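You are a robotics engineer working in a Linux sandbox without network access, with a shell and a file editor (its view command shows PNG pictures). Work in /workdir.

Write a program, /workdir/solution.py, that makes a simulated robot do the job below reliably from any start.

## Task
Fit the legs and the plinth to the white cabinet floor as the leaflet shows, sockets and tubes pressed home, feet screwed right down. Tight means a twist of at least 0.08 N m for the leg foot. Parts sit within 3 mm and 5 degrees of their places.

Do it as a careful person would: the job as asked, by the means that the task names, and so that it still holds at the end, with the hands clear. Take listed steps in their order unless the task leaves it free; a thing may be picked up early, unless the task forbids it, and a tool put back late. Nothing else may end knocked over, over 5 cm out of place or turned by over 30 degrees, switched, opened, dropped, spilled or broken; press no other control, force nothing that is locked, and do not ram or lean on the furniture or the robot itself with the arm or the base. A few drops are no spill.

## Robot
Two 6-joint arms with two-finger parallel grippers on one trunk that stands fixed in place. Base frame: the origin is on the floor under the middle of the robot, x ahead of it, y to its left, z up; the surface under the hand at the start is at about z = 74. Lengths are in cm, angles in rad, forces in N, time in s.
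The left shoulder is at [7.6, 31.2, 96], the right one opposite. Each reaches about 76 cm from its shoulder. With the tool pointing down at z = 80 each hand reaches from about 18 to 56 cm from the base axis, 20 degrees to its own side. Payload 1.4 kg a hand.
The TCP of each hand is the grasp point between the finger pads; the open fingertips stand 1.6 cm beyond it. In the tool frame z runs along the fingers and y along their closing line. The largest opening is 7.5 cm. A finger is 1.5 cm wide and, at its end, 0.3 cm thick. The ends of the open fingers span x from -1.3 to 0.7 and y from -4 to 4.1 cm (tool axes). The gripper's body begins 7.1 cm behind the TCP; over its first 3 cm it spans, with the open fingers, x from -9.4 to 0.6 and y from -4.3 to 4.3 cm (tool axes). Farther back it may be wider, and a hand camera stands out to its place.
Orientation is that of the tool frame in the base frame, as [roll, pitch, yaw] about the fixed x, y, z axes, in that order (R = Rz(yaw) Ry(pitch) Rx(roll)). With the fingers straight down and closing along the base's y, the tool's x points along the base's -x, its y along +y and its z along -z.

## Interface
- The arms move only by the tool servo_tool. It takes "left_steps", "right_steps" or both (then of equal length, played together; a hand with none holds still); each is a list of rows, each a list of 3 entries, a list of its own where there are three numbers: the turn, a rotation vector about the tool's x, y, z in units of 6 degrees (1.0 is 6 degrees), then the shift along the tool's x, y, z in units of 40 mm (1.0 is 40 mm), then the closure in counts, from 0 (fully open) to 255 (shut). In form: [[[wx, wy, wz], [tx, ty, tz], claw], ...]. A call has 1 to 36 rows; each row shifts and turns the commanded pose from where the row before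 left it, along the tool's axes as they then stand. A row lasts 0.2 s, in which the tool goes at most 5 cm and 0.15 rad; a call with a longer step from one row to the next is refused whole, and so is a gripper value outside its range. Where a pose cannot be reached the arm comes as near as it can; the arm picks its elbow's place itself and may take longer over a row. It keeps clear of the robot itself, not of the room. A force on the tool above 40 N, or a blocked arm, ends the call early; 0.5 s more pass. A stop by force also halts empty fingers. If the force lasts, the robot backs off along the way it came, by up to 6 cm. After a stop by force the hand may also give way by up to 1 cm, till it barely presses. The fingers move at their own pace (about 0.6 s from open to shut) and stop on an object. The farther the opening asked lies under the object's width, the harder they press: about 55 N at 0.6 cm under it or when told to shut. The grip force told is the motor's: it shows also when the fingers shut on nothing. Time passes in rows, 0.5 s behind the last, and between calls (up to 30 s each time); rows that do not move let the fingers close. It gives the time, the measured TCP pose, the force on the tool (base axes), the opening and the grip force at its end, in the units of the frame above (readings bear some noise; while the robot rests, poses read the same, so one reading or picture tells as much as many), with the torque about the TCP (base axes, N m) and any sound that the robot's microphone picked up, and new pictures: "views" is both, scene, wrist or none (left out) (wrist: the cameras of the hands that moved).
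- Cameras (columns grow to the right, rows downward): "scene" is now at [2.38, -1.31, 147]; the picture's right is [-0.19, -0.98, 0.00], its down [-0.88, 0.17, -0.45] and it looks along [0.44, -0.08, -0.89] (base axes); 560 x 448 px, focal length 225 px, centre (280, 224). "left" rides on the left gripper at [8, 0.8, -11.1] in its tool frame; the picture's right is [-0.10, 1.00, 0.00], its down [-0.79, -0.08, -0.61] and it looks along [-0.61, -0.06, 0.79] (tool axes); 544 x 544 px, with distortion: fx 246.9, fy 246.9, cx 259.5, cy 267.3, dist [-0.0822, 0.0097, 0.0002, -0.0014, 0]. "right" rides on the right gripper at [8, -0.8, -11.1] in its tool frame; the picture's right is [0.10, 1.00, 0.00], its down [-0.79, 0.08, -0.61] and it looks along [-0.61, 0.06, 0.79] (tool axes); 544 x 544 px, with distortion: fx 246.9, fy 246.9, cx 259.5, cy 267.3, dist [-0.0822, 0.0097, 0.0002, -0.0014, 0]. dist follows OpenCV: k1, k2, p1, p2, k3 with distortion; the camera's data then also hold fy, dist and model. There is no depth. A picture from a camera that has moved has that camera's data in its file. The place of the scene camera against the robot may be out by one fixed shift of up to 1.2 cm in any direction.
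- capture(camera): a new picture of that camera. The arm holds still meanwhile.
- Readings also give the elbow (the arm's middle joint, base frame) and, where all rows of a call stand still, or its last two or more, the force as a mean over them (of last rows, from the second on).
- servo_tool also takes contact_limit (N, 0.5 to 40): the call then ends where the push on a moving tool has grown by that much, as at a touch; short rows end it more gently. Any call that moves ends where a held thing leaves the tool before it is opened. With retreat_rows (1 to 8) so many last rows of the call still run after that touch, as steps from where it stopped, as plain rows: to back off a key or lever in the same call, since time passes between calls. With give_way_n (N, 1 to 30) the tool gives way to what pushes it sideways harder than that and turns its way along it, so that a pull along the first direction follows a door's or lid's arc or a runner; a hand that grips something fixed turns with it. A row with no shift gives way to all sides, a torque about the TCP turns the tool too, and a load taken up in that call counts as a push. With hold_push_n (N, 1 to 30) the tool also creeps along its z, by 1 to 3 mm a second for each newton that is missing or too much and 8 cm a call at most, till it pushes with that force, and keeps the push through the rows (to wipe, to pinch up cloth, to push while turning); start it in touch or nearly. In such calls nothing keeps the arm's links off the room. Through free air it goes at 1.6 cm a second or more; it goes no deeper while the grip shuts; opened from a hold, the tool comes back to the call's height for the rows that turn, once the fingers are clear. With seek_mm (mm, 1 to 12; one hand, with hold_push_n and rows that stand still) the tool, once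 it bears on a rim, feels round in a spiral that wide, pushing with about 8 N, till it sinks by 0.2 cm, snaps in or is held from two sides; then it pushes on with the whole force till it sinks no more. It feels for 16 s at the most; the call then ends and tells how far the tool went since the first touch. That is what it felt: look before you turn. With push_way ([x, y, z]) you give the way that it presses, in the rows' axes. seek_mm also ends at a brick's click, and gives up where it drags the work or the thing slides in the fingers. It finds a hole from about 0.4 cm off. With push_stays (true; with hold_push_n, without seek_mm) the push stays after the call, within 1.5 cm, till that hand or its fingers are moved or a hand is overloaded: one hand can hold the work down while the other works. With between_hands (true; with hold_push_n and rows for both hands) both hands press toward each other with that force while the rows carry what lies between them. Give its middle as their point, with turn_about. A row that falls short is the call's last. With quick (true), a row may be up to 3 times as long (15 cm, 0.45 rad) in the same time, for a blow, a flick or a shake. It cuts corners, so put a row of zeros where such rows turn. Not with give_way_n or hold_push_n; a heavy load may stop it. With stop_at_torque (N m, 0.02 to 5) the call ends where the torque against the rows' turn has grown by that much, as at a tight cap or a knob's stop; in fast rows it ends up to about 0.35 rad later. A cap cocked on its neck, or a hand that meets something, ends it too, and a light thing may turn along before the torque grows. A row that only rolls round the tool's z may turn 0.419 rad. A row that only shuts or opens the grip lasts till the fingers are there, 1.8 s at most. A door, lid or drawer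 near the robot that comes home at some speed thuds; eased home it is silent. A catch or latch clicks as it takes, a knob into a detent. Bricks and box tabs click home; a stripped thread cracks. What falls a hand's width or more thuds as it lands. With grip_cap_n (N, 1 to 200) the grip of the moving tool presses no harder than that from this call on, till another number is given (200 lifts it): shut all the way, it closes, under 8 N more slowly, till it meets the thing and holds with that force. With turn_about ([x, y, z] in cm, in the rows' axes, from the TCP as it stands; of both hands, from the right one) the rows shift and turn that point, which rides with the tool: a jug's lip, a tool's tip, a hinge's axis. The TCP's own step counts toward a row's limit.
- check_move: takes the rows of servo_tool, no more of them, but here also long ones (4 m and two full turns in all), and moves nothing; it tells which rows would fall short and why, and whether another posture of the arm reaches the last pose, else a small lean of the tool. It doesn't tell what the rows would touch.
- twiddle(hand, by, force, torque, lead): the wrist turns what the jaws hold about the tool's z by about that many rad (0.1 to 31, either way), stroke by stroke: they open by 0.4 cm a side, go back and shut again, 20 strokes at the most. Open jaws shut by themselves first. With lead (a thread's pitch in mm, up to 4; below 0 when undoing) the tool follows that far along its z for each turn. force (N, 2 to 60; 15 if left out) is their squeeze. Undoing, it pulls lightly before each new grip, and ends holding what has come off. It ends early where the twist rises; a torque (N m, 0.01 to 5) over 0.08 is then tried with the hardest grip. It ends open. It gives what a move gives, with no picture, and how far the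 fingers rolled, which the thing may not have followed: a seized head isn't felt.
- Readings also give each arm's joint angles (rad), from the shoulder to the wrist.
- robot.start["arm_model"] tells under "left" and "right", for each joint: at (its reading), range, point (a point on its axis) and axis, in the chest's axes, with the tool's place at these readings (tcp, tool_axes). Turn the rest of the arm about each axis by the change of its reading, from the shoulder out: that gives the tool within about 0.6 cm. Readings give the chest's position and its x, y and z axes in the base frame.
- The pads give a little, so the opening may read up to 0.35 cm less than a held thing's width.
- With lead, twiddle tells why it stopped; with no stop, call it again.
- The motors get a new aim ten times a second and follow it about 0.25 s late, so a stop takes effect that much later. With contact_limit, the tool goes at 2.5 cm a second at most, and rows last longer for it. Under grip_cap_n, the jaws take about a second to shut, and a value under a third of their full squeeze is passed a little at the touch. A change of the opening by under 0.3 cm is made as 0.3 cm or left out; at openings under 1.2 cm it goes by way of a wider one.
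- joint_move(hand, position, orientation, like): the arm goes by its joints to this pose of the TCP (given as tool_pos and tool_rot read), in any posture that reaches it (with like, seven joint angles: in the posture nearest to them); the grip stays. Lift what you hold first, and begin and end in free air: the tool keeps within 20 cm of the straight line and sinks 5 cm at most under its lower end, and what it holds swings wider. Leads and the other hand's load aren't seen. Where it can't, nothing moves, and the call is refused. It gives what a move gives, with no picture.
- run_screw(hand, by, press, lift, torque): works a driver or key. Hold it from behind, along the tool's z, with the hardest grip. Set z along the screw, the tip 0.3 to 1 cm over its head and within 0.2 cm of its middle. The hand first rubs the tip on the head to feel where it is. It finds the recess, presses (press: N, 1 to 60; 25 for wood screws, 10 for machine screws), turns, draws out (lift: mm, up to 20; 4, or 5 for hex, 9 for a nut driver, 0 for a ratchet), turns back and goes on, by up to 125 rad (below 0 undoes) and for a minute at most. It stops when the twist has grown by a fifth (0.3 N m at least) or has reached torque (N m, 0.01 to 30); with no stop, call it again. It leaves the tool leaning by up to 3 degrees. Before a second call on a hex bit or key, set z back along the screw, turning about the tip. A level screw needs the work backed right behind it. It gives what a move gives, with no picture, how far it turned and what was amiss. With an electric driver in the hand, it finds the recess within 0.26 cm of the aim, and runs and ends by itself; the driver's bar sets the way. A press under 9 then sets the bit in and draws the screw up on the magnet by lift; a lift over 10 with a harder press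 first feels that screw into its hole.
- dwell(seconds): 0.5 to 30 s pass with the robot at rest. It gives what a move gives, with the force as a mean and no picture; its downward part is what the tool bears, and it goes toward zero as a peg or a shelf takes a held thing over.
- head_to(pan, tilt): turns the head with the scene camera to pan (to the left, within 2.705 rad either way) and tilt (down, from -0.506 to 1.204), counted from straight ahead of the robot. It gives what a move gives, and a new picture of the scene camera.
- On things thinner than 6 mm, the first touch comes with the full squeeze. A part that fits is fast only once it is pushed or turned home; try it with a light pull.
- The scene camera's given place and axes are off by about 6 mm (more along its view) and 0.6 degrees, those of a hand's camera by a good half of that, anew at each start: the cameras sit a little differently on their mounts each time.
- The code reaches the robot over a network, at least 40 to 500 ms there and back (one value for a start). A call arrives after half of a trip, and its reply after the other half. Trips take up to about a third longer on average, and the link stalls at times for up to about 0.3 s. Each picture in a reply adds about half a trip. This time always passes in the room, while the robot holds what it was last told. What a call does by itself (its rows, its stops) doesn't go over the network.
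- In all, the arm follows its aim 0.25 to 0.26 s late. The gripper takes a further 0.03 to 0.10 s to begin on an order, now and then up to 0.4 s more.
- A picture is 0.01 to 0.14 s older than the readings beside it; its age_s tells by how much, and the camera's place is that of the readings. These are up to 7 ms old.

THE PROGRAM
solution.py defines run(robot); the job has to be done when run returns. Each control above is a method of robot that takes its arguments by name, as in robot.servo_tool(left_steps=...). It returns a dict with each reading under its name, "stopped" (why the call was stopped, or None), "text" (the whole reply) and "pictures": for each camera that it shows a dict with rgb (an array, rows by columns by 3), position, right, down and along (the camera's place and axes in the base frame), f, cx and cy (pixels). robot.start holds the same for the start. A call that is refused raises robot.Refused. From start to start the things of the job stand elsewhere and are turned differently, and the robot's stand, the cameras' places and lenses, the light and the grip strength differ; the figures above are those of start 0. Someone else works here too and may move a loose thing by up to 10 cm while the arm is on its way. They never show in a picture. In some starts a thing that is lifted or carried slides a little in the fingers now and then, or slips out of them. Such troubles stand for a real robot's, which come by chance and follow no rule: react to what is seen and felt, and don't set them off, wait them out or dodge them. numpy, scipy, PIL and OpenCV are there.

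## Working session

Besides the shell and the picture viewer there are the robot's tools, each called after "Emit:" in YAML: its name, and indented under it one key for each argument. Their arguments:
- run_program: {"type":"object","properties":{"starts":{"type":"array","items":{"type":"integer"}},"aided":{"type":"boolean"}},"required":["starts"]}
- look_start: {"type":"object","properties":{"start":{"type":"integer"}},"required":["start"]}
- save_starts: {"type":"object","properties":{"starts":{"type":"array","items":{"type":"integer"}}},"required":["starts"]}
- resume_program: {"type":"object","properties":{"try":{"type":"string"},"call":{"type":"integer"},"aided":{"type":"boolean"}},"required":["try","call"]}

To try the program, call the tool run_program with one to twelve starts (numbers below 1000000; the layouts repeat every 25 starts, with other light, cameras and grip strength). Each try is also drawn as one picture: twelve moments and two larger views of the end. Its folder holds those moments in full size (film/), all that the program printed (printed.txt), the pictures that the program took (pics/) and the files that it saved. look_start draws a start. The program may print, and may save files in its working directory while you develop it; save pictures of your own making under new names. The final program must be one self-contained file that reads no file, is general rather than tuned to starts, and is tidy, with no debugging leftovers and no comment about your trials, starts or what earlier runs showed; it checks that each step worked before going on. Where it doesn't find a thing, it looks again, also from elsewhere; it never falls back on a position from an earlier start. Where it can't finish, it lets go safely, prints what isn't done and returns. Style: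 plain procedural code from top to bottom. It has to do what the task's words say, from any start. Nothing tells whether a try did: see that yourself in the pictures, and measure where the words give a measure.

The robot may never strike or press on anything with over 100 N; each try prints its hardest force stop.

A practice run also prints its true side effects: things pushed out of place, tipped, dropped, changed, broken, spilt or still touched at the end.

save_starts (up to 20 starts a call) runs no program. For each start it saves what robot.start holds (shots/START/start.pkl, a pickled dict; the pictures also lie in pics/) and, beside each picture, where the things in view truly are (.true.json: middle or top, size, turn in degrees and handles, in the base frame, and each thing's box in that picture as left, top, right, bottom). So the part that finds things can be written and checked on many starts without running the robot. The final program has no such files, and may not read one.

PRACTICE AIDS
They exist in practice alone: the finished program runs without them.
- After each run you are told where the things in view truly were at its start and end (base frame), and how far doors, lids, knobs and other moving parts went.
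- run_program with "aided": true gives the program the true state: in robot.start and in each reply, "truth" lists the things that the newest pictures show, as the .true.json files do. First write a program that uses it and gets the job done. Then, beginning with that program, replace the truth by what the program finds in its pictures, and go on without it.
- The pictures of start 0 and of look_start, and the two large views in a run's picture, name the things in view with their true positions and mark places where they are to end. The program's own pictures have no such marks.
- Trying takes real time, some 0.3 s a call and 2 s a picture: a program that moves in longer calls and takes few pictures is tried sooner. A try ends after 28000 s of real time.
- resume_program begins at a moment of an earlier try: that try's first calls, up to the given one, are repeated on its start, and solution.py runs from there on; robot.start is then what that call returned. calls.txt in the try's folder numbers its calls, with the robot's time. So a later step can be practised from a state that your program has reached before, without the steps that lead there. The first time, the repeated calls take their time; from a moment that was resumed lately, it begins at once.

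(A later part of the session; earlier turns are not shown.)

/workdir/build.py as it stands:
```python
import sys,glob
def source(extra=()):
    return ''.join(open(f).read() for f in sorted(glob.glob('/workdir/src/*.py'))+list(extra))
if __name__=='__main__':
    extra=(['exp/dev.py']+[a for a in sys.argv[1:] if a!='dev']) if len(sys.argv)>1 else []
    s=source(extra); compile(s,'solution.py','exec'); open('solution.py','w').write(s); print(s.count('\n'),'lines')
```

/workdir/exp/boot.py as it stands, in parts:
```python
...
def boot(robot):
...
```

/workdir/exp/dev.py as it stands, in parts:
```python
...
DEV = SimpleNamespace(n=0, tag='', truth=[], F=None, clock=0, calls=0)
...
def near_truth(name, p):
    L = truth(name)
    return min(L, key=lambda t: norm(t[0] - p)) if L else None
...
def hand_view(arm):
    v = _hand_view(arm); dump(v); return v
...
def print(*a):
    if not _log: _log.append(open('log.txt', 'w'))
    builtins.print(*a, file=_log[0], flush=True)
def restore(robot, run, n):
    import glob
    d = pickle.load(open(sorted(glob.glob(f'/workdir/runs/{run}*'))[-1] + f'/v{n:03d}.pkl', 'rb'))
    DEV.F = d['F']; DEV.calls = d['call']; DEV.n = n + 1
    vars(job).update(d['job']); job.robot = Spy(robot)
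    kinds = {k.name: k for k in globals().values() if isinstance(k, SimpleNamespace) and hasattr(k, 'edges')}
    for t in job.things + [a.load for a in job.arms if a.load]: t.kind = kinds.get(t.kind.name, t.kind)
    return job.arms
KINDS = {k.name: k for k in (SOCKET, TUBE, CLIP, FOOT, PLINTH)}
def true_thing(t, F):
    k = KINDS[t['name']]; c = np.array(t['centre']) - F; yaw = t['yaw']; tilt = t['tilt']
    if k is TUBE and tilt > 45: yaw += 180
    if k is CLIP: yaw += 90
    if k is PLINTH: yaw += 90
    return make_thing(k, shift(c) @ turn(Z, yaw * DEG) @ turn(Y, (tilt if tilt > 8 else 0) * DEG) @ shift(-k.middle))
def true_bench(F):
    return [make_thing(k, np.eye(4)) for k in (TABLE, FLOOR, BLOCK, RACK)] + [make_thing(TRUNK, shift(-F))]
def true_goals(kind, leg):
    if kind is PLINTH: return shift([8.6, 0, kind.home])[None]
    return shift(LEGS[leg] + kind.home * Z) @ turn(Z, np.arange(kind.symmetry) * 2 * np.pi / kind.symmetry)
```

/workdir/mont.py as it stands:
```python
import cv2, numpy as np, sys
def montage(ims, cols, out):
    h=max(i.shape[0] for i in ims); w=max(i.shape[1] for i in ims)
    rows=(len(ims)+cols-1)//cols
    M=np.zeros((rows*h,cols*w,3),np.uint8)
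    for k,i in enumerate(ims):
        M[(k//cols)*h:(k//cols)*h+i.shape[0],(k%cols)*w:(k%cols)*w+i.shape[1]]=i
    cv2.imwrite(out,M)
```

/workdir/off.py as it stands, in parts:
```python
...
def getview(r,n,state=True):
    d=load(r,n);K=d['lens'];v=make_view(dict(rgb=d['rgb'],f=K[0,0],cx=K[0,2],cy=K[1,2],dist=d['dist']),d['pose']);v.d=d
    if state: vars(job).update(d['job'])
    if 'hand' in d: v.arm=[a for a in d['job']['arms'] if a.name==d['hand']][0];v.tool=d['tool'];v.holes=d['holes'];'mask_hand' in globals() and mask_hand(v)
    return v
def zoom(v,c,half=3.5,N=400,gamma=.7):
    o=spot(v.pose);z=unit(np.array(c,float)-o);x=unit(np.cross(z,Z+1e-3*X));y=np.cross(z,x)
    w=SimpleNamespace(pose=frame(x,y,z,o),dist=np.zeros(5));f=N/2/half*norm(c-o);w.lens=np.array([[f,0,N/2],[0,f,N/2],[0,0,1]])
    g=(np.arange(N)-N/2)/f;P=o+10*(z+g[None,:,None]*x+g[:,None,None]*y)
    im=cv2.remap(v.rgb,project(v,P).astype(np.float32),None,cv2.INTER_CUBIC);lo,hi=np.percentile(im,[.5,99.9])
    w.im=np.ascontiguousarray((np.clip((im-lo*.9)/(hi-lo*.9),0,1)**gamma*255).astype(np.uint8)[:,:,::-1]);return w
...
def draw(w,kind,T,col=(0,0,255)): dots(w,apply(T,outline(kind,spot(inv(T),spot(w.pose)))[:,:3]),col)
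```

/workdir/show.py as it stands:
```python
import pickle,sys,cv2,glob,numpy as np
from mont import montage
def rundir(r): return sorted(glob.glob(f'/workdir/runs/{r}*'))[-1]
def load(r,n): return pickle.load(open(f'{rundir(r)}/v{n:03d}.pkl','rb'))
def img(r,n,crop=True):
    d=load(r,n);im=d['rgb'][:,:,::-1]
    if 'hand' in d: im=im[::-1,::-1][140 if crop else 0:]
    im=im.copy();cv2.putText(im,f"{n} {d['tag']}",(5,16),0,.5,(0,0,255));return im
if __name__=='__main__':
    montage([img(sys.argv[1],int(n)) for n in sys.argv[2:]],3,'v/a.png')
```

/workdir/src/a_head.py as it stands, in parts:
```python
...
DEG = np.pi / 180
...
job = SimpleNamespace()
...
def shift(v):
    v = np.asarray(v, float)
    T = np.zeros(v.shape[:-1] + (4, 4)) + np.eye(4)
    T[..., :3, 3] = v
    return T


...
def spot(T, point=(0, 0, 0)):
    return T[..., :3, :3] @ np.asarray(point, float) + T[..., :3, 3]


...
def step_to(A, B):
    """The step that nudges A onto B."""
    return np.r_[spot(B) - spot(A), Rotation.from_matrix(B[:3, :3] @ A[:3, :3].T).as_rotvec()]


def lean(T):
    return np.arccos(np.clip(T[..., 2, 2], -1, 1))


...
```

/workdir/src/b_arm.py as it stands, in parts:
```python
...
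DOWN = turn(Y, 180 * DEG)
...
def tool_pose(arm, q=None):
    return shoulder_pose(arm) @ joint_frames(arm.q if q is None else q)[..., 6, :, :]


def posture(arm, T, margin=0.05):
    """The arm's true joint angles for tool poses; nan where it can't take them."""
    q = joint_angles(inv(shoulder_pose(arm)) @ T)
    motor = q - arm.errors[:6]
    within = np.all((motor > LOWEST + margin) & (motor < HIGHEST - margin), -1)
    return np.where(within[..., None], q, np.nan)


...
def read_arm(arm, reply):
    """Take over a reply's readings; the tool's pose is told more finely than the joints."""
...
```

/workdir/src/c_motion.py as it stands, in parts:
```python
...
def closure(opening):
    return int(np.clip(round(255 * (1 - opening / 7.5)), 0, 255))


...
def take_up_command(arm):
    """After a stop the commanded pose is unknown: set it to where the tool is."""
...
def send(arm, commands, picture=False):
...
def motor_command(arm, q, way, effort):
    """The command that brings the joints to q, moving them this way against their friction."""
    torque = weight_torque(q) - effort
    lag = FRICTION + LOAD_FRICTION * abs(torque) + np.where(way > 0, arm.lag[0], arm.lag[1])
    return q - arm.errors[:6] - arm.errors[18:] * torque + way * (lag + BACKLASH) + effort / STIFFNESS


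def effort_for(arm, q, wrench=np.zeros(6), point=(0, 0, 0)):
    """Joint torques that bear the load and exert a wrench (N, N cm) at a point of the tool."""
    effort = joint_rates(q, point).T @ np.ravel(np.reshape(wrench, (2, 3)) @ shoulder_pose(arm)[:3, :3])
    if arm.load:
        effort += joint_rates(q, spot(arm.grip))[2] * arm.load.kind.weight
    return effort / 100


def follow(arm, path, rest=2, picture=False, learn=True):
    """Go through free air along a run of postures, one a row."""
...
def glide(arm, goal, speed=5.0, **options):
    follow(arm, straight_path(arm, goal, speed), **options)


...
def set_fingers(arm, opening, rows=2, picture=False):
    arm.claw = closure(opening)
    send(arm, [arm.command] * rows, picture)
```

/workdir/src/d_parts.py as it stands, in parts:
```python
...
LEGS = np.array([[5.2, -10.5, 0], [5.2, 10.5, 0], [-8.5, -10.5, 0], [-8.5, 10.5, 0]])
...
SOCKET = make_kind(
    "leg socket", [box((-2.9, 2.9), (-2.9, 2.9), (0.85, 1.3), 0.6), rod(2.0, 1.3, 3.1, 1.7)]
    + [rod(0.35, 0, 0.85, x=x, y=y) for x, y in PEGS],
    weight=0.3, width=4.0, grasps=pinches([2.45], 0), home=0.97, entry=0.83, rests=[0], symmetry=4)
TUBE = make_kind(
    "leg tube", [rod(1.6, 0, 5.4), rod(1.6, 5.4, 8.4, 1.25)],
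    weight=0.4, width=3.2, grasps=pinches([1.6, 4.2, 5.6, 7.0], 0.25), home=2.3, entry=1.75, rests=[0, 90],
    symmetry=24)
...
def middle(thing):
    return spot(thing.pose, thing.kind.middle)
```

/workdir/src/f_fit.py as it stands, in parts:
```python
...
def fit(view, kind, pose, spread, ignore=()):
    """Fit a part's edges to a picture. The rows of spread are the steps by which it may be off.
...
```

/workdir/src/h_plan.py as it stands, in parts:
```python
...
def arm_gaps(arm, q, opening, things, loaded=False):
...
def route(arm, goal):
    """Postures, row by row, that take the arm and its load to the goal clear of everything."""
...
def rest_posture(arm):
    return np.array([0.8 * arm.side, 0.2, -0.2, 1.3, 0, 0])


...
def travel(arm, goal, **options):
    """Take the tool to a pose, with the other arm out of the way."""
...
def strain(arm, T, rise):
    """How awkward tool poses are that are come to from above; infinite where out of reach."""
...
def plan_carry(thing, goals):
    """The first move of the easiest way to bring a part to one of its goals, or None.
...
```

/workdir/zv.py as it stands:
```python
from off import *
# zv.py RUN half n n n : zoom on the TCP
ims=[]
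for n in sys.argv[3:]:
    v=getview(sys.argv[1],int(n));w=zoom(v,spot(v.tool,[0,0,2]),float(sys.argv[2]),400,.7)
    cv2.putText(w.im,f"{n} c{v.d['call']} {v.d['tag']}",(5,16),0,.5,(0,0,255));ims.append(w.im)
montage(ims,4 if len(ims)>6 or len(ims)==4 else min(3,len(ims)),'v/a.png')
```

```bash
cd /workdir && cat > exp/man2.py <<'E'

def spread(t,r): return np.diag(np.r_[t,np.array(r)*DEG])[np.r_[t,r]>0]
def part(arm): return tool_pose(arm)@arm.grip
def show(arm,goal,tag=''):
    d=step_to(goal,part(arm));print(f'[{DEV.calls}] {tag} mm',(d[:3]*10).round(1),'deg',(d[3:]/DEG).round(1),'F',np.array(arm.reply[arm.name+'_force']),'M',arm.reply[arm.name+'_moment'][2],'w',arm.opening)
def press(arm,T,forces,point):
    q=posture(arm,T,0)
    cmds=[]
    for f in forces:
        arm.effort=effort_for(arm,q,np.r_[f,0,0,0][:6],point);cmds.append(motor_command(arm,q,np.zeros(6),arm.effort))
    send(arm,cmds)
def versus(kind,P):
    c=spot(P,kind.middle);t=near_truth(kind.name,c)
    return 'no truth' if t is None else f'truth {t[0]} yaw {t[1]} tilt {t[2]} est-truth mm {((c-t[0])*10).round(1)}'
def regrip(arm):
    v=hand_view(arm);P0=v.tool@arm.grip;R=v.tool[:3,:3]
    P,sh,ln=fit(v,arm.load.kind,P0,spread([.1,.1,.05],[0,0,2]));print('  in hand',(step_to(P0,P)*[10,10,10,57,57,57]).round(1),'%.2f %.1f'%(sh,ln),'holes',v.holes,'v',DEV.n-1,versus(arm.load.kind,P))
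    arm.grip=inv(v.tool)@P;return v
def take(th,plan):
    arm=plan.arm;T=plan.pick;arm.claw=closure(plan.opening)
    travel(arm,shift(HOVER*Z)@T,picture=True);v=hand_view(arm)
    P,sh,ln=fit(v,th.kind,th.pose,spread([.3,.3,.01],[0,0,3]),[th]);print('take',th.kind.name,arm.name,'tilt %.0f'%(lean(T@DOWN)/DEG),'moves',plan.moves,'%.2f %.1f'%(sh,ln),versus(th.kind,P))
    T=P@inv(th.pose)@T;th.pose=P
    glide(arm,T);set_fingers(arm,0,4);print('  width',arm.opening,(step_to(T,tool_pose(arm))*[10,10,10,57,57,57]).round(1))
    arm.load=th;job.things=[t for t in job.things if t is not th]
    off=spot(inv(tool_pose(arm))@T)*[1,0,1];arm.grip=shift(off)@plan.grip
    glide(arm,shift(HOVER*Z)@T,rest=0)
def release(arm,rise=HOVER):
    th=arm.load;th.pose=part(arm);arm.load=None;job.things.append(th)
    set_fingers(arm,th.kind.width+2,3);glide(arm,shift(rise*Z)@tool_pose(arm),picture=True);hand_view(arm);print('  released v',DEV.n-1,'call',DEV.calls,versus(th.kind,th.pose))
def bring(th,G):
    while True:
        plan=plan_carry(th,G);arm=plan.arm;take(th,plan)
        c=strain(arm,plan.places@inv(arm.grip),np.where(plan.to_go==0,th.kind.entry+2,HOVER))*np.where(plan.to_go==0,2,1)+plan.to_go
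        k=c.argmin() if plan.moves==1 else np.where(plan.to_go==0,np.inf,c).argmin();P=plan.places[k]
        if plan.to_go[k]==0:
            travel(arm,shift((th.kind.entry+2)*Z)@P@inv(arm.grip),picture=True);regrip(arm);print('  hover call',DEV.calls,'tilt %.0f'%(lean(tool_pose(arm)@DOWN)/DEG));return arm,P
        travel(arm,shift(HOVER*Z)@P@inv(arm.grip),picture=True);regrip(arm)
        glide(arm,shift(-.15*Z)@P@inv(arm.grip),3);show(arm,P,'down');release(arm);th.pose=P
def seek(arm,f,mm=5):
    r=job.robot.servo_tool(**{arm.name+'_steps':[[[0,0,0],[0,0,0],arm.claw]]*3},hold_push_n=f,seek_mm=mm,push_way=(tool_pose(arm)[:3,:3].T@-Z).tolist())
    print('  seek',r['stopped'][28:80] if r['stopped'] else None,'t',r['clock']-arm.reply['clock']);arm.effort=np.zeros(6);read_arm(arm,r);take_up_command(arm)
def insert(arm,P):
    k=arm.load.kind;T=lambda z: shift(z*Z)@P@inv(arm.grip)
    glide(arm,T(k.entry-.2),2.5);show(arm,P,'land')
    press(arm,T(k.entry-.4),[[0,0,-2],[0,0,-5],[0,0,-5]],spot(arm.grip));show(arm,P,'5N')
    seek(arm,12);show(arm,P,'seek')
    Q=shift(step_to(P,part(arm))[:3]*[1,1,0])@T(0)
    press(arm,Q,[[0,0,-f] for f in (5,10,14,17,20,20)],spot(arm.grip));show(arm,P,'20N')
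    if k is SOCKET: press(arm,Q,[[0,0,-f] for f in (25,30,30)],spot(arm.grip));show(arm,P,'30N')
    press(arm,Q,[[0,0,-f] for f in (10,0,0)],spot(arm.grip));show(arm,P,'0N')
def seed(s):
    import json,glob
    th={}
    for f in glob.glob(f'/workdir/shots/{s}/pics/*.true.json'):
        for t in json.load(open(f))['things']: th[(t['name'],tuple(t['centre']))]=t
    job.things=[true_thing(t,DEV.F) for t in th.values() if t['name'] in KINDS];job.bench=true_bench(DEV.F)
def nearest(kind): return min([t for t in job.things if t.kind is kind and not t.fitted],key=lambda t:norm(middle(t)))
E
cat > exp/e10.py <<'E'
def run(robot):
    job.things=[];L,R=boot(robot);seed(10)
    for kind in (SOCKET,TUBE):
        for leg in (0,1,2):
            th=nearest(kind);arm,P=bring(th,true_goals(kind,leg));insert(arm,P);release(arm);th.pose=P;th.fitted=True
E
python3 build.py exp/boot.py exp/man2.py exp/e10.py
```

```text
1061 lines
```

Emit:
run_program:
  starts: [10]
  aided: true

```text
start 10: the program ran to its end; ended at 431 s after 126 calls; force stops 0; side effects: none; picture: runs/012_start10/film.png
truly, at the start (base frame, cm): plinth clip middle [44.0, -47.9, 75.7], turned -18.0 degrees; plinth clip middle [47.7, -33.3, 75.7], turned -8.0 degrees; plinth board middle [39.0, -40.6, 78.9], turned -180.0 degrees; leg socket middle [31.0, 22.8, 75.6], turned -96.0 degrees; leg tube middle [54.5, 25.9, 75.6], turned -113.0 degrees; leg foot middle [28.1, -49.6, 75.7], turned -59.0 degrees; leg socket middle [31.8, 37.1, 75.6], turned -142.0 degrees; leg tube middle [47.8, 24.5, 78.2], turned -80.0 degrees; leg foot middle [62.9, -16.0, 75.7], turned 160.0 degrees; leg socket middle [39.7, 23.7, 75.6], turned -67.0 degrees; leg tube middle [63.2, 41.0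, 75.6], turned 159.0 degrees; leg foot middle [50.6, -24.9, 75.7], turned 115.0 degrees; leg socket middle [48.0, 37.4, 75.6], turned 138.0 degrees; leg tube middle [54.2, 51.8, 75.6], turned -155.0 degrees; leg foot middle [21.4, -10.7, 75.7], turned -75.0 degrees; cabinet floor middle [39.5, 1.0, 74.9], turned -90.0 degrees
truly, at the end (base frame, cm): plinth clip middle [44.0, -47.9, 75.7], turned -18.0 degrees; plinth clip middle [47.7, -33.3, 75.7], turned -8.0 degrees; plinth board middle [39.0, -40.6, 78.9], turned -180.0 degrees; leg socket middle [45.4, 17.3, 78.4], turned 170.0 degrees; leg tube middle [46.0, 21.3, 76.8], turned 131.0 degrees; leg foot middle [28.1, -49.6, 75.7], turned -59.0 degrees; leg socket middle [31.0, -9.4, 76.5], turned 90.0 degrees; leg tube middle [48.5, -16.4, 76.7], turned 118.0 degrees; leg foot middle [62.9, -16.0, 75.7], turned 160.0 degrees; leg socket middle [44.8, -9.4, 76.4], turned -90.0 degrees; leg tube middle [31.0, -9.4, 80.4], turned -69.0 degrees; leg foot middle [50.6, -24.9, 75.7], turned 115.0 degrees; leg socket middle [48.0, 37.4, 75.6], turned 138.0 degrees; leg tube middle [54.2, 51.8, 75.6], turned -155.0 degrees; leg foot middle [21.4, -10.7, 75.7], turned -75.0 degrees; cabinet floor middle [39.6, 1.1, 74.9], turned -90.0 degrees
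```

```bash
cd /workdir; tail -n +17 $(ls -d runs/*|tail -1)/log.txt
```

```text
take leg socket left tilt 20 moves 1 0.53 45.2 truth [ 0.2 22.7  1.6] yaw -67.0 tilt 0 est-truth mm [-0.1 -0.  -0. ]
  width 3.98 [-0.5  0.6 -0.7  0.3  0.  -0.3]
  in hand [-0.2 -0.8 -0.4  0.   0.   0.2] 0.52 30.9 holes 6 v 10 truth [  5.4 -10.8   4.9] yaw -90.0 tilt 0 est-truth mm [-0.4 -1.  -0.6]
  hover call 23 tilt 20
[24] land mm [-0.8 -0.5  7.8] deg [-0.3  0.1 -0.4] F [ 13.9 -13.4  -0.9] M 0.11 w 3.98
[25] 5N mm [-0.7 -0.8  4.8] deg [-0.4  0.  -0.3] F [ 3.9 -4.3  4.9] M 0.03 w 3.98
      [26] heard: snap
  seek : it sank and bears again, or is held from two sides t 7.900000000000006
[27] seek mm [-0.9 -0.5 -2. ] deg [-0.6 -0.1 -0.2] F [-5.3  4.9 -0.7] M 0.02 w 3.98
[28] 20N mm [-0.1 -1.1  0.1] deg [-0.4 -0.2 -0.2] F [-2.6  3.  19.6] M -0.06 w 3.98
[29] 30N mm [-2.8  1.2 -6.4] deg [ 0.4  0.3 -0.3] F [ 1.  -0.7 28.1] M -0.11 w 3.98
[30] 0N mm [-1.7 -0.8 -2.4] deg [-0.1  0.1 -0.3] F [-15.9  13.5  -3. ] M 0.03 w 3.98
  released v 11 call 32 truth [  5.2 -10.5   2.5] yaw -90.0 tilt 0 est-truth mm [-1.7 -0.8 -2.2]
take leg socket left tilt 0 moves 1 0.57 48.6 truth [-8.5 21.8  1.6] yaw -96.0 tilt 0 est-truth mm [-0.2 -0.1 -0. ]
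  width 3.98 [ 1.7 -0.3  1.8  0.  -0.5 -0. ]
  in hand [ 0.1 -0.8  0.  -0.   0.   0.1] 0.52 31.5 holes 4 v 13 truth [ 5.  10.6  5.1] yaw 180.0 tilt 1 est-truth mm [ 0.3 -0.3 -0.3]
  hover call 39 tilt 1
[40] land mm [ 0.3 -0.5  7.9] deg [ 0. -0.  0.] F [-0.2  1.1  3.7] M -0.01 w 3.98
[41] 5N mm [ 0.7 -0.7  8. ] deg [-0.  -0.1 -0. ] F [-0.8  0.   4.5] M 0.05 w 3.98
  seek None t 17.899999999999977
[43] seek mm [1.  0.1 0.3] deg [ 1.9 -0.1  0.1] F [-0.5 -0.5  0.4] M -0.03 w 3.98
      [44] heard: snap
[44] 20N mm [ 0.4 -0.5 -0.6] deg [ 1.  -0.2 -0. ] F [ 5.3 -3.8 19.2] M 0.03 w 3.98
[45] 30N mm [-1.1  0.3 -1.2] deg [0.9 0.1 0. ] F [-1.2  1.2 27.9] M 0.02 w 3.98
[46] 0N mm [-0.3 -0.8 -2. ] deg [0.5 0.1 0.1] F [ 3.  -2.9 -0.6] M -0.05 w 3.98
  released v 14 call 48 truth [ 5.2 10.5  2.5] yaw 180.0 tilt 0 est-truth mm [-0.3 -0.9 -1.8]
take leg socket left tilt 0 moves 1 0.52 48.8 truth [-7.7 36.1  1.6] yaw -142.0 tilt 0 est-truth mm [ 0.5 -0.3 -0. ]
  width 3.98 [-0.8 -0.6 -0.  -0.2  0.1  0.2]
  in hand [ 0.2 -0.5  0.2  0.   0.   0.7] 0.50 31.7 holes 0 v 16 truth [ -8.6 -10.5   5.2] yaw 90.0 tilt 1 est-truth mm [-0.4 -0.7 -0.8]
  hover call 57 tilt 0
[58] land mm [-0.4  0.2  7.6] deg [-0.  -0.1  0.1] F [-7.8  9.3  3.5] M 0.2 w 3.98
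[59] 5N mm [-0.1 -0.2  7.9] deg [-0.1 -0.2  0.2] F [-0.5  1.9  4.1] M 0.08 w 3.98
  seek None t 17.799999999999983
[61] seek mm [ 1.3  1.4 -0.3] deg [-1.1 -1.6  0.5] F [-0.5  1.5  0.6] M -0.02 w 3.98
[62] 20N mm [2.  0.2 0.8] deg [-0.1 -1.   0.5] F [-5.7  6.5 18.7] M 0.0 w 3.98
      [63] heard: snap
[63] 30N mm [ 0.4  1.1 -1.2] deg [ 0.  -0.6  0.5] F [-2.7  2.4 29.1] M 0.04 w 3.98
[64] 0N mm [-0.4  1.3 -1.3] deg [ 0.1 -0.4  0.3] F [-5.8  8.9 -1.7] M 0.05 w 3.98
  released v 17 call 66 truth [ -8.6 -10.5   2.5] yaw 90.0 tilt 1 est-truth mm [ 0.5  1.2 -1.1]
take leg tube left tilt 20 moves 1 0.47 30.2 truth [ 8.3 23.5  4.2] yaw -80.0 tilt 0 est-truth mm [-0.9  0.2 -0.1]
  width 3.1 [ 0.9  0.6  0.8  0.1 -0.  -0.3]
  in hand [ 2.6 -2.4 -0.6  0.  -0.  -0.1] 0.57 19.0 holes 0 v 19 truth [  5.3 -10.6  10.3] yaw -75.0 tilt 0 est-truth mm [ 2.1 -2.1  0.7]
  hover call 73 tilt 20
[74] land mm [-0.9  0.8 16.3] deg [-0.  -0.1 -0.1] F [ 14.  -12.8   0.7] M 0.1 w 3.1
[75] 5N mm [-0.7  0.7 16.6] deg [-0.1 -0.1 -0.1] F [-9.2  8.1  2.1] M 0.02 w 3.1
  seek None t 17.400000000000034
[77] seek mm [ 0.3  1.7 15.2] deg [-1.2 -1.8  0.1] F [-0.1  0.1  0.8] M 0.02 w 3.1
[78] 20N mm [ 1.3  0.8 16.2] deg [-0.3 -1.   0.1] F [-6.   6.3 21.3] M -0.01 w 3.1
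[79] 0N mm [-0.   1.7 14. ] deg [-0.1 -0.7  0.1] F [-9.   8.3  2.5] M 0.04 w 3.1
  released v 20 call 81 truth [  8.9 -17.4   2.7] yaw 115.0 tilt 107 est-truth mm [-37.5  70.7  52. ]
take leg tube left tilt 40 moves 1 0.66 29.2 truth [15.  24.9  1.6] yaw -113.0 tilt 90 est-truth mm [-0.5 -3.1 -0.1]
  width 3.09 [-1.3  3.  -2.5  0.3  0.1  0.1]
  in hand [-0.4  0.6  0.7  0.  -0.   0.1] 0.69 15.3 holes 0 v 22 truth [ 5.4 10.5 10.4] yaw -127.0 tilt 2 est-truth mm [ 0.4  1.1 -2. ]
  hover call 89 tilt 50
[90] land mm [ 2.  -1.2 17.6] deg [-0.1 -0.3 -0. ] F [ 0.9 -0.1  3.6] M -0.07 w 3.09
[91] 5N mm [ 0.4 -2.3 15.3] deg [-0.6  0.3  0. ] F [ 0.6 -0.9  5.4] M -0.06 w 3.09
  seek None t 17.599999999999966
[93] seek mm [ 7.1  0.6 14.2] deg [ 2.8 -5.9  0.8] F [-0.3  0.3 -0.2] M -0.05 w 3.08
[94] 20N mm [ 8.7  1.7 14.3] deg [ 3.8 -3.3 -0.7] F [-2.  -3.8 20.3] M 0.02 w 3.08
[95] 0N mm [ 9.   1.6 13.1] deg [ 3.4 -2.9 -0.8] F [ 0.9 -8.9  0.8] M 0.11 w 3.08
  released v 23 call 97 truth [ 5.2 10.5  6.5] yaw -121.0 tilt 0 est-truth mm [ 6.8 -0.9 13. ]
take leg tube left tilt 20 moves 2 0.52 23.8 truth [23.7 40.   1.6] yaw 159.0 tilt 90 est-truth mm [ 0. -3.  0.]
  width 3.12 [-3.4  1.1 -3.6 -0.1  0.5  0.2]
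  in hand [-0.1 -1.8 -0.2 -0.   0.   0.9] 0.51 10.8 holes 3 v 25 truth [-1.2 -0.1  7.7] yaw 169.0 tilt 90 est-truth mm [-0.1 -2.3 -0.4]
[106] down mm [ 1.3 -1.6  1.4] deg [ 0.1 -0.3 -0.2] F [-1.2 -0.6  3.5] M 0.13 w 3.1
  released v 26 call 108 truth [-1.6  0.1  3.4] yaw 180.0 tilt 90 est-truth mm [ 2.2 -2.6  1.3]
      [109] heard: pop
take leg tube right tilt 50 moves 1 0.81 26.3 truth [-1.6  0.1  3.4] yaw 180.0 tilt 90 est-truth mm [-0.6  0.2 -0.1]
  width 3.13 [ 3.  -0.6 -1.1  0.7 -0.4 -0.2]
  in hand [-0.3 -2.1  0.1  0.  -0.  -0.1] 0.88 9.2 holes 7 v 28 truth [ -8.5 -10.6   9.7] yaw -69.0 tilt 2 est-truth mm [-0.9 -1.9 -0.5]
  hover call 118 tilt 40
[119] land mm [-0.2 -1.9 12.1] deg [-0.1  1.  -0.5] F [ 1.4 -2.5  3.4] M 0.07 w 3.12
[120] 5N mm [-0.1 -2.9 10.2] deg [-0.3  1.1 -0.5] F [-1.5  0.8  5.1] M -0.04 w 3.12
      [121] heard: snap
  seek ): it sank and bears again, or is held from two side t 12.300000000000011
[122] seek mm [-1.5  2.9 -1.3] deg [ 4.   2.  -1.9] F [ 0.1 -0.6  0.9] M 0.04 w 3.1
[123] 20N mm [-0.8 -0.1 -2.3] deg [ 0.9  0.9 -1.3] F [ 2.3 -3.9 16.3] M -0.14 w 3.09
[124] 0N mm [-0.6 -0.8 -1.7] deg [ 0.6  0.8 -1.5] F [-3.5 -3.5 -1.5] M -0.23 w 3.09
  released v 29 call 126 truth [ -8.5 -10.4   6.4] yaw -69.0 tilt 0 est-truth mm [ 0.  -2.3 -0.7]
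```

```bash
cd /workdir && python3 zv.py 012 10 19 22 23 25 26 27 28 29; cat > t.py <<'E'
from off import *
v=getview('012',26);L=job.arms[0]
p=route(L,rest_posture(L));th=[t for t in job.things if t.kind.name=='leg tube' and t.fitted]
g=arm_gaps(L,p,5.2,th)
for q,a in zip(p,g.T): print(q,spot(tool_pose(L,q)),a)
for n in (23,24,25,26,27): print(n,[(t['name'],t['centre'],t['tilt']) for t in load('012',n)['truth'] if abs(t['centre'][0]-45)<2 and 8<t['centre'][1]<23])
E
python3 t.py
```

```text
[-0.62  0.59  0.14  0.66 -0.3   0.93] [-1.3   3.39  8.22] [4. 4.]
[-0.62  0.56  0.11  0.71 -0.3   0.93] [-1.23  3.34  9.79] [4. 4.]
[-0.62  0.54  0.07  0.78 -0.3   0.93] [-1.23  3.34 11.7 ] [4. 4.]
[-0.62  0.51  0.04  0.83 -0.3   0.93] [-1.3   3.39 13.32] [4. 4.]
[-0.62  0.5   0.02  0.86 -0.3   0.93] [-1.35  3.42 14.  ] [4. 4.]
[-0.61  0.5   0.02  0.86 -0.29  0.93] [-1.25  3.58 14.05] [4. 4.]
[-0.6   0.5   0.02  0.86 -0.29  0.92] [-0.96  4.03 14.2 ] [4. 4.]
[-0.58  0.5   0.02  0.87 -0.29  0.91] [-0.51  4.76 14.45] [4. 4.]
[-0.55  0.49  0.01  0.88 -0.28  0.89] [ 0.08  5.77 14.78] [4. 4.]
[-0.52  0.48  0.01  0.89 -0.27  0.87] [ 0.75  7.04 15.19] [4.  3.4]
[-0.48  0.47  0.    0.9  -0.27  0.84] [ 1.48  8.55 15.67] [4.   3.28]
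[-0.43  0.46 -0.    0.92 -0.26  0.81] [ 2.23 10.3  16.21] [4.   3.86]
[-0.38  0.45 -0.01  0.93 -0.25  0.78] [ 2.94 12.27 16.81] [4. 4.]
[-0.33  0.44 -0.02  0.95 -0.24  0.74] [ 3.59 14.43 17.46] [4. 4.]
[-0.27  0.43 -0.03  0.97 -0.22  0.71] [ 4.13 16.76 18.15] [4. 4.]
[-0.21  0.42 -0.04  0.99 -0.21  0.67] [ 4.54 19.24 18.87] [4. 4.]
[-0.14  0.4  -0.05  1.01 -0.2   0.62] [ 4.78 21.81 19.62] [4. 4.]
[-0.08  0.39 -0.06  1.03 -0.18  0.58] [ 4.83 24.46 20.39] [4. 4.]
[-0.01  0.37 -0.07  1.05 -0.17  0.53] [ 4.69 27.14 21.16] [4. 4.]
[ 0.06  0.36 -0.08  1.07 -0.15  0.49] [ 4.35 29.82 21.94] [4. 4.]
[ 0.13  0.34 -0.09  1.09 -0.14  0.44] [ 3.82 32.44 22.71] [4. 4.]
[ 0.19  0.33 -0.1   1.11 -0.13  0.4 ] [ 3.09 34.99 23.48] [4. 4.]
[ 0.26  0.32 -0.11  1.13 -0.11  0.36] [ 2.21 37.42 24.22] [4. 4.]
[ 0.33  0.3  -0.13  1.15 -0.1   0.31] [ 1.18 39.7  24.94] [4. 4.]
[ 0.39  0.29 -0.14  1.17 -0.09  0.27] [ 0.04 41.82 25.63] [4. 4.]
[ 0.45  0.27 -0.14  1.19 -0.07  0.23] [-1.19 43.76 26.28] [4. 4.]
[ 0.51  0.26 -0.15  1.21 -0.06  0.19] [-2.45 45.51 26.9 ] [4. 4.]
[ 0.57  0.25 -0.16  1.23 -0.05  0.15] [-3.72 47.05 27.47] [4. 4.]
[ 0.62  0.24 -0.17  1.24 -0.04  0.12] [-4.96 48.4  27.98] [4. 4.]
[ 0.66  0.23 -0.18  1.26 -0.03  0.09] [-6.14 49.54 28.45] [4. 4.]
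[ 0.7   0.22 -0.18  1.27 -0.02  0.07] [-7.21 50.49 28.85] [4. 4.]
[ 0.74  0.21 -0.19  1.28 -0.01  0.04] [-8.15 51.26 29.19] [4. 4.]
[ 0.76  0.21 -0.19  1.29 -0.01  0.02] [-8.92 51.85 29.46] [4. 4.]
[ 0.78  0.2  -0.2   1.29 -0.    0.01] [-9.5  52.27 29.67] [4. 4.]
[ 0.8  0.2 -0.2  1.3 -0.   0. ] [-9.87 52.53 29.79] [4. 4.]
[ 0.8  0.2 -0.2  1.3  0.  -0. ] [-9.99 52.61 29.83] [4. 4.]
[ 0.8  0.2 -0.2  1.3  0.   0. ] [-9.99 52.61 29.83] [4. 4.]
23 [('leg socket', [44.7, 11.5, 76.4], 0), ('leg tube', [44.7, 11.5, 80.5], 0)]
24 [('leg socket', [44.7, 11.5, 76.4], 0), ('leg tube', [44.7, 11.5, 80.5], 0)]
25 [('leg socket', [44.7, 11.5, 76.4], 0), ('leg tube', [44.7, 11.5, 80.5], 0)]
26 [('leg socket', [44.7, 11.5, 76.4], 0), ('leg tube', [44.7, 11.5, 80.5], 0)]
27 [('leg socket', [45.4, 17.2, 78.4], 114), ('leg tube', [46.0, 21.3, 76.8], 109)]
```

View /workdir/v/a.png

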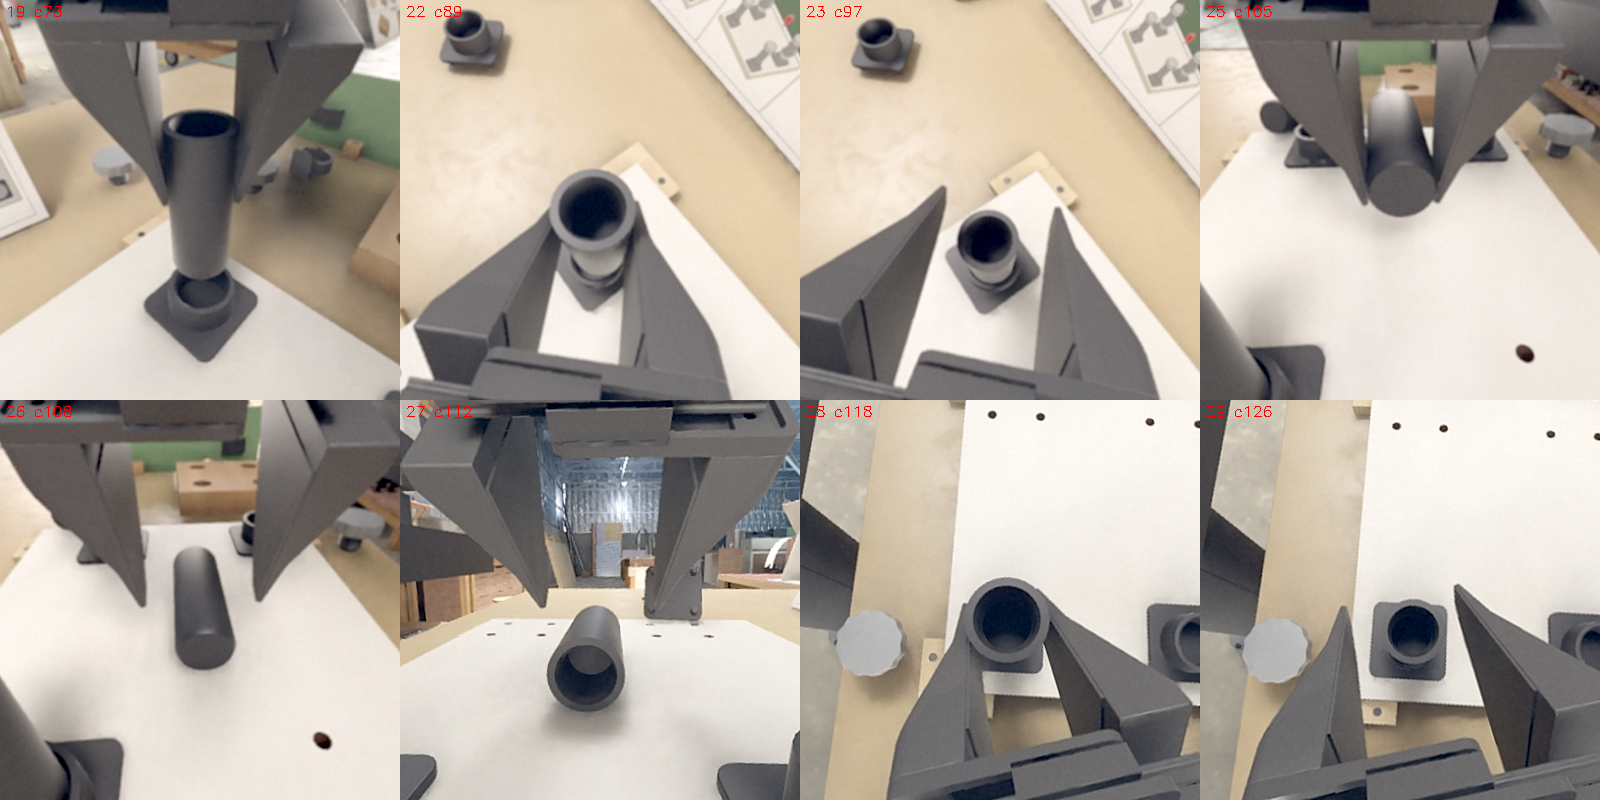

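```bash
cd /workdir && sed -n '107,112p' runs/012*/calls.txt; cat > exp/e11.py <<'E'
def run(robot):
    L,R=restore(robot,'012',26)
    p=route(L,rest_posture(L))
    for a,b in ((0,5),(5,8),(8,10),(10,12),(12,14),(14,17)):
        follow(L,p[a:b],rest=0,picture=True);hand_view(L);print(spot(tool_pose(L)),spot(tool_pose(L,p[b-1])))
        job.robot.capture(camera='scene');print(near_truth('tube',LEGS[1]+6*Z))
E
python3 build.py exp/boot.py exp/man2.py exp/e11.py
```

```text
107 366.6 s servo_tool
108 368.9 s servo_tool
109 377.7 s servo_tool
110 378.9 s servo_tool
111 386.7 s servo_tool
112 389.6 s servo_tool
1062 lines
```

Emit:
resume_program:
  try: "012_start10"
  call: 108
  aided: true

```text
start 10: the program ran to its end; ended at 378 s after 12 calls; force stops 0; side effects: none; picture: runs/013_start10/film.png
truly, at the start (base frame, cm): plinth clip middle [44.0, -47.9, 75.7], turned -18.0 degrees; plinth clip middle [47.7, -33.3, 75.7], turned -8.0 degrees; plinth board middle [39.0, -40.6, 78.9], turned -180.0 degrees; leg socket middle [31.0, 22.8, 75.6], turned -96.0 degrees; leg tube middle [54.5, 25.9, 75.6], turned -113.0 degrees; leg foot middle [28.1, -49.6, 75.7], turned -59.0 degrees; leg socket middle [31.8, 37.1, 75.6], turned -142.0 degrees; leg tube middle [47.8, 24.5, 78.2], turned -80.0 degrees; leg foot middle [62.9, -16.0, 75.7], turned 160.0 degrees; leg socket middle [39.7, 23.7, 75.6], turned -67.0 degrees; leg tube middle [63.2, 41.0, 75.6], turned 159.0 degrees; leg foot middle [50.6, -24.9, 75.7], turned 115.0 degrees; leg socket middle [48.0, 37.4, 75.6], turned 138.0 degrees; leg tube middle [54.2, 51.8, 75.6], turned -155.0 degrees; leg foot middle [21.4, -10.7, 75.7], turned -75.0 degrees; cabinet floor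 middle [39.5, 1.0, 74.9], turned -90.0 degrees
truly, at the end (base frame, cm): plinth clip middle [44.0, -47.9, 75.7], turned -18.0 degrees; plinth clip middle [47.7, -33.3, 75.7], turned -8.0 degrees; plinth board middle [39.0, -40.6, 78.9], turned -180.0 degrees; leg socket middle [44.7, 11.5, 76.4], turned 180.0 degrees; leg tube middle [44.7, 11.5, 80.5], turned -121.0 degrees; leg foot middle [28.1, -49.6, 75.7], turned -59.0 degrees; leg socket middle [31.0, -9.5, 76.5], turned 90.0 degrees; leg tube middle [48.5, -16.4, 76.7], turned 118.0 degrees; leg foot middle [62.9, -16.0, 75.7], turned 160.0 degrees; leg socket middle [44.7, -9.5, 76.4], turned -90.0 degrees; leg tube middle [37.9, 1.1, 77.4], turned 180.0 degrees; leg foot middle [50.6, -24.9, 75.7], turned 115.0 degrees; leg socket middle [48.0, 37.4, 75.6], turned 138.0 degrees; leg tube middle [54.2, 51.8, 75.6], turned -155.0 degrees; leg foot middle [21.4, -10.7, 75.7], turned -75.0 degrees; cabinet floor middle [39.5, 1.0, 74.9], turned -90.0 degrees
```

```bash
cd /workdir; cat $(ls -d runs/*|tail -1)/log.txt
```

```text
[-1.52  3.54 13.88] [-1.35  3.43 14.  ]
(array([ 5.2, 10.5,  6.5]), -121.0, 0)
[-0.53  4.98 14.16] [-0.5   4.76 14.44]
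(array([ 5.2, 10.5,  6.5]), -121.0, 0)
[ 1.06  7.55 14.94] [ 0.75  7.04 15.16]
(array([ 5.2, 10.5,  6.5]), -121.0, 0)
[ 2.43 10.98 16.14] [ 2.23 10.3  16.18]
(array([ 5.2, 10.5,  6.5]), -121.0, 0)
[ 3.8  15.18 17.42] [ 3.57 14.43 17.38]
(array([ 5.2, 10.5,  6.5]), -121.0, 0)
[ 4.66 22.62 19.6 ] [ 4.73 21.82 19.5 ]
(array([ 5.2, 10.5,  6.5]), -121.0, 0)
```

```bash
cd /workdir && cat > t.py <<'E'
from off import *
things=load('012',27)['job']['things']
v=getview('012',26);L=job.arms[0];job.things=things
p=route(L,rest_posture(L));th=[t for t in job.things if t.kind.name=='leg tube' and t.fitted]
g=arm_gaps(L,p,5.2,th);print(len(p),g.min(1),spot(tool_pose(L,p[:8])))
E
python3 t.py; cat > exp/e11.py <<'E'
def run(robot):
    L,R=restore(robot,'012',26)
    p=route(L,rest_posture(L))
    follow(L,p[:36],rest=0);print(L.reply['text'][-300:],spot(tool_pose(L)),spot(tool_pose(L,p[35])))
    job.robot.capture(camera='scene');print(near_truth('tube',LEGS[1]+6*Z))
E
python3 build.py exp/boot.py exp/man2.py exp/e11.py
```

```text
37 [4.   3.28] [[-1.3   3.39  8.22]
 [-1.23  3.34  9.79]
 [-1.23  3.34 11.7 ]
 [-1.3   3.39 13.32]
 [-1.35  3.42 14.  ]
 [-1.25  3.58 14.05]
 [-0.96  4.03 14.2 ]
 [-0.51  4.76 14.45]]
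1061 lines
```

Emit:
resume_program:
  try: "012_start10"
  call: 108
  aided: true

```text
start 10: the program ran to its end; ended at 377 s after 2 calls; force stops 0; side effects: none; picture: runs/014_start10/film.png
truly, at the start (base frame, cm): plinth clip middle [44.0, -47.9, 75.7], turned -18.0 degrees; plinth clip middle [47.7, -33.3, 75.7], turned -8.0 degrees; plinth board middle [39.0, -40.6, 78.9], turned -180.0 degrees; leg socket middle [31.0, 22.8, 75.6], turned -96.0 degrees; leg tube middle [54.5, 25.9, 75.6], turned -113.0 degrees; leg foot middle [28.1, -49.6, 75.7], turned -59.0 degrees; leg socket middle [31.8, 37.1, 75.6], turned -142.0 degrees; leg tube middle [47.8, 24.5, 78.2], turned -80.0 degrees; leg foot middle [62.9, -16.0, 75.7], turned 160.0 degrees; leg socket middle [39.7, 23.7, 75.6], turned -67.0 degrees; leg tube middle [63.2, 41.0, 75.6], turned 159.0 degrees; leg foot middle [50.6, -24.9, 75.7], turned 115.0 degrees; leg socket middle [48.0, 37.4, 75.6], turned 138.0 degrees; leg tube middle [54.2, 51.8, 75.6], turned -155.0 degrees; leg foot middle [21.4, -10.7, 75.7], turned -75.0 degrees; cabinet floor middle [39.5, 1.0, 74.9], turned -90.0 degrees
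truly, at the end (base frame, cm): plinth clip middle [44.0, -47.9, 75.7], turned -18.0 degrees; plinth clip middle [47.7, -33.3, 75.7], turned -8.0 degrees; plinth board middle [39.0, -40.6, 78.9], turned -180.0 degrees; leg socket middle [44.7, 11.5, 76.4], turned 180.0 degrees; leg tube middle [44.7, 11.5, 80.5], turned -121.0 degrees; leg foot middle [28.1, -49.6, 75.7], turned -59.0 degrees; leg socket middle [31.0, -9.5, 76.5], turned 90.0 degrees; leg tube middle [48.5, -16.4, 76.7], turned 118.0 degrees; leg foot middle [62.9, -16.0, 75.7], turned 160.0 degrees; leg socket middle [44.7, -9.5, 76.4], turned -90.0 degrees; leg tube middle [37.9, 1.1, 77.4], turned 180.0 degrees; leg foot middle [50.6, -24.9, 75.7], turned 115.0 degrees; leg socket middle [48.0, 37.4, 75.6], turned 138.0 degrees; leg tube middle [54.2, 51.8, 75.6], turned -155.0 degrees; leg foot middle [21.4, -10.7, 75.7], turned -75.0 degrees; white swatch middle [27.0, -91.0, 74.9], turned -86.0 degrees
```

```bash
cd /workdir; cat $(ls -d runs/*|tail -1)/log.txt; python3 -c "
import cv2,glob
from mont import montage
f=sorted(glob.glob('runs/014*/film/*.png'));print(len(f),cv2.imread(f[0]).shape)
montage([cv2.resize(cv2.imread(x),None,fx=.6,fy=.6) for x in f[:6]],3,'v/a.png')"
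```

```text
right_joint angles: [-1.496, 0.216, 0.0, 1.478, 1.223, 1.555, -0.014]
right_elbow: [6.59, -37.6, 121.8]
left joints allow a turn about the tool's z of: [2.269, -2.094]
chest position: [-0.01, 0.0, 96.01]
chest axes: [[1.0, 0.0, 0.0], [0.0, 1.0, 0.0], [0.0, 0.0, 1.0]]
head pan, tilt: [-0.197, 1.014] [-9.92 52.57 29.89] [-9.99 52.61 29.83]
(array([ 5.2, 10.5,  6.5]), -121.0, 0)
12 (400, 640, 3)
```

```bash
cd /workdir
cat > t.py <<'E'
from off import *
import builtins
exec(open('exp/dev.py').read());print=builtins.print
ims=[]
for n,e in ((19,8),(19,0),(22,8),(24,4),(25,0),(27,8),(28,8),(29,8)):
    v=getview('012',n);d=v.d
    t=min([true_thing(t,d['F']) for t in d['truth'] if 'tube' in t['name']],key=lambda t:norm(middle(t)-spot(v.tool)))
    w=zoom(v,spot(t.pose,[0,0,e]),3 if e!=4 else 5,400,.6);draw(w,TUBE,t.pose);ims.append(w.im)
montage(ims,4,'v/a.png')
E
python3 t.py
```

```text
(no output)
```

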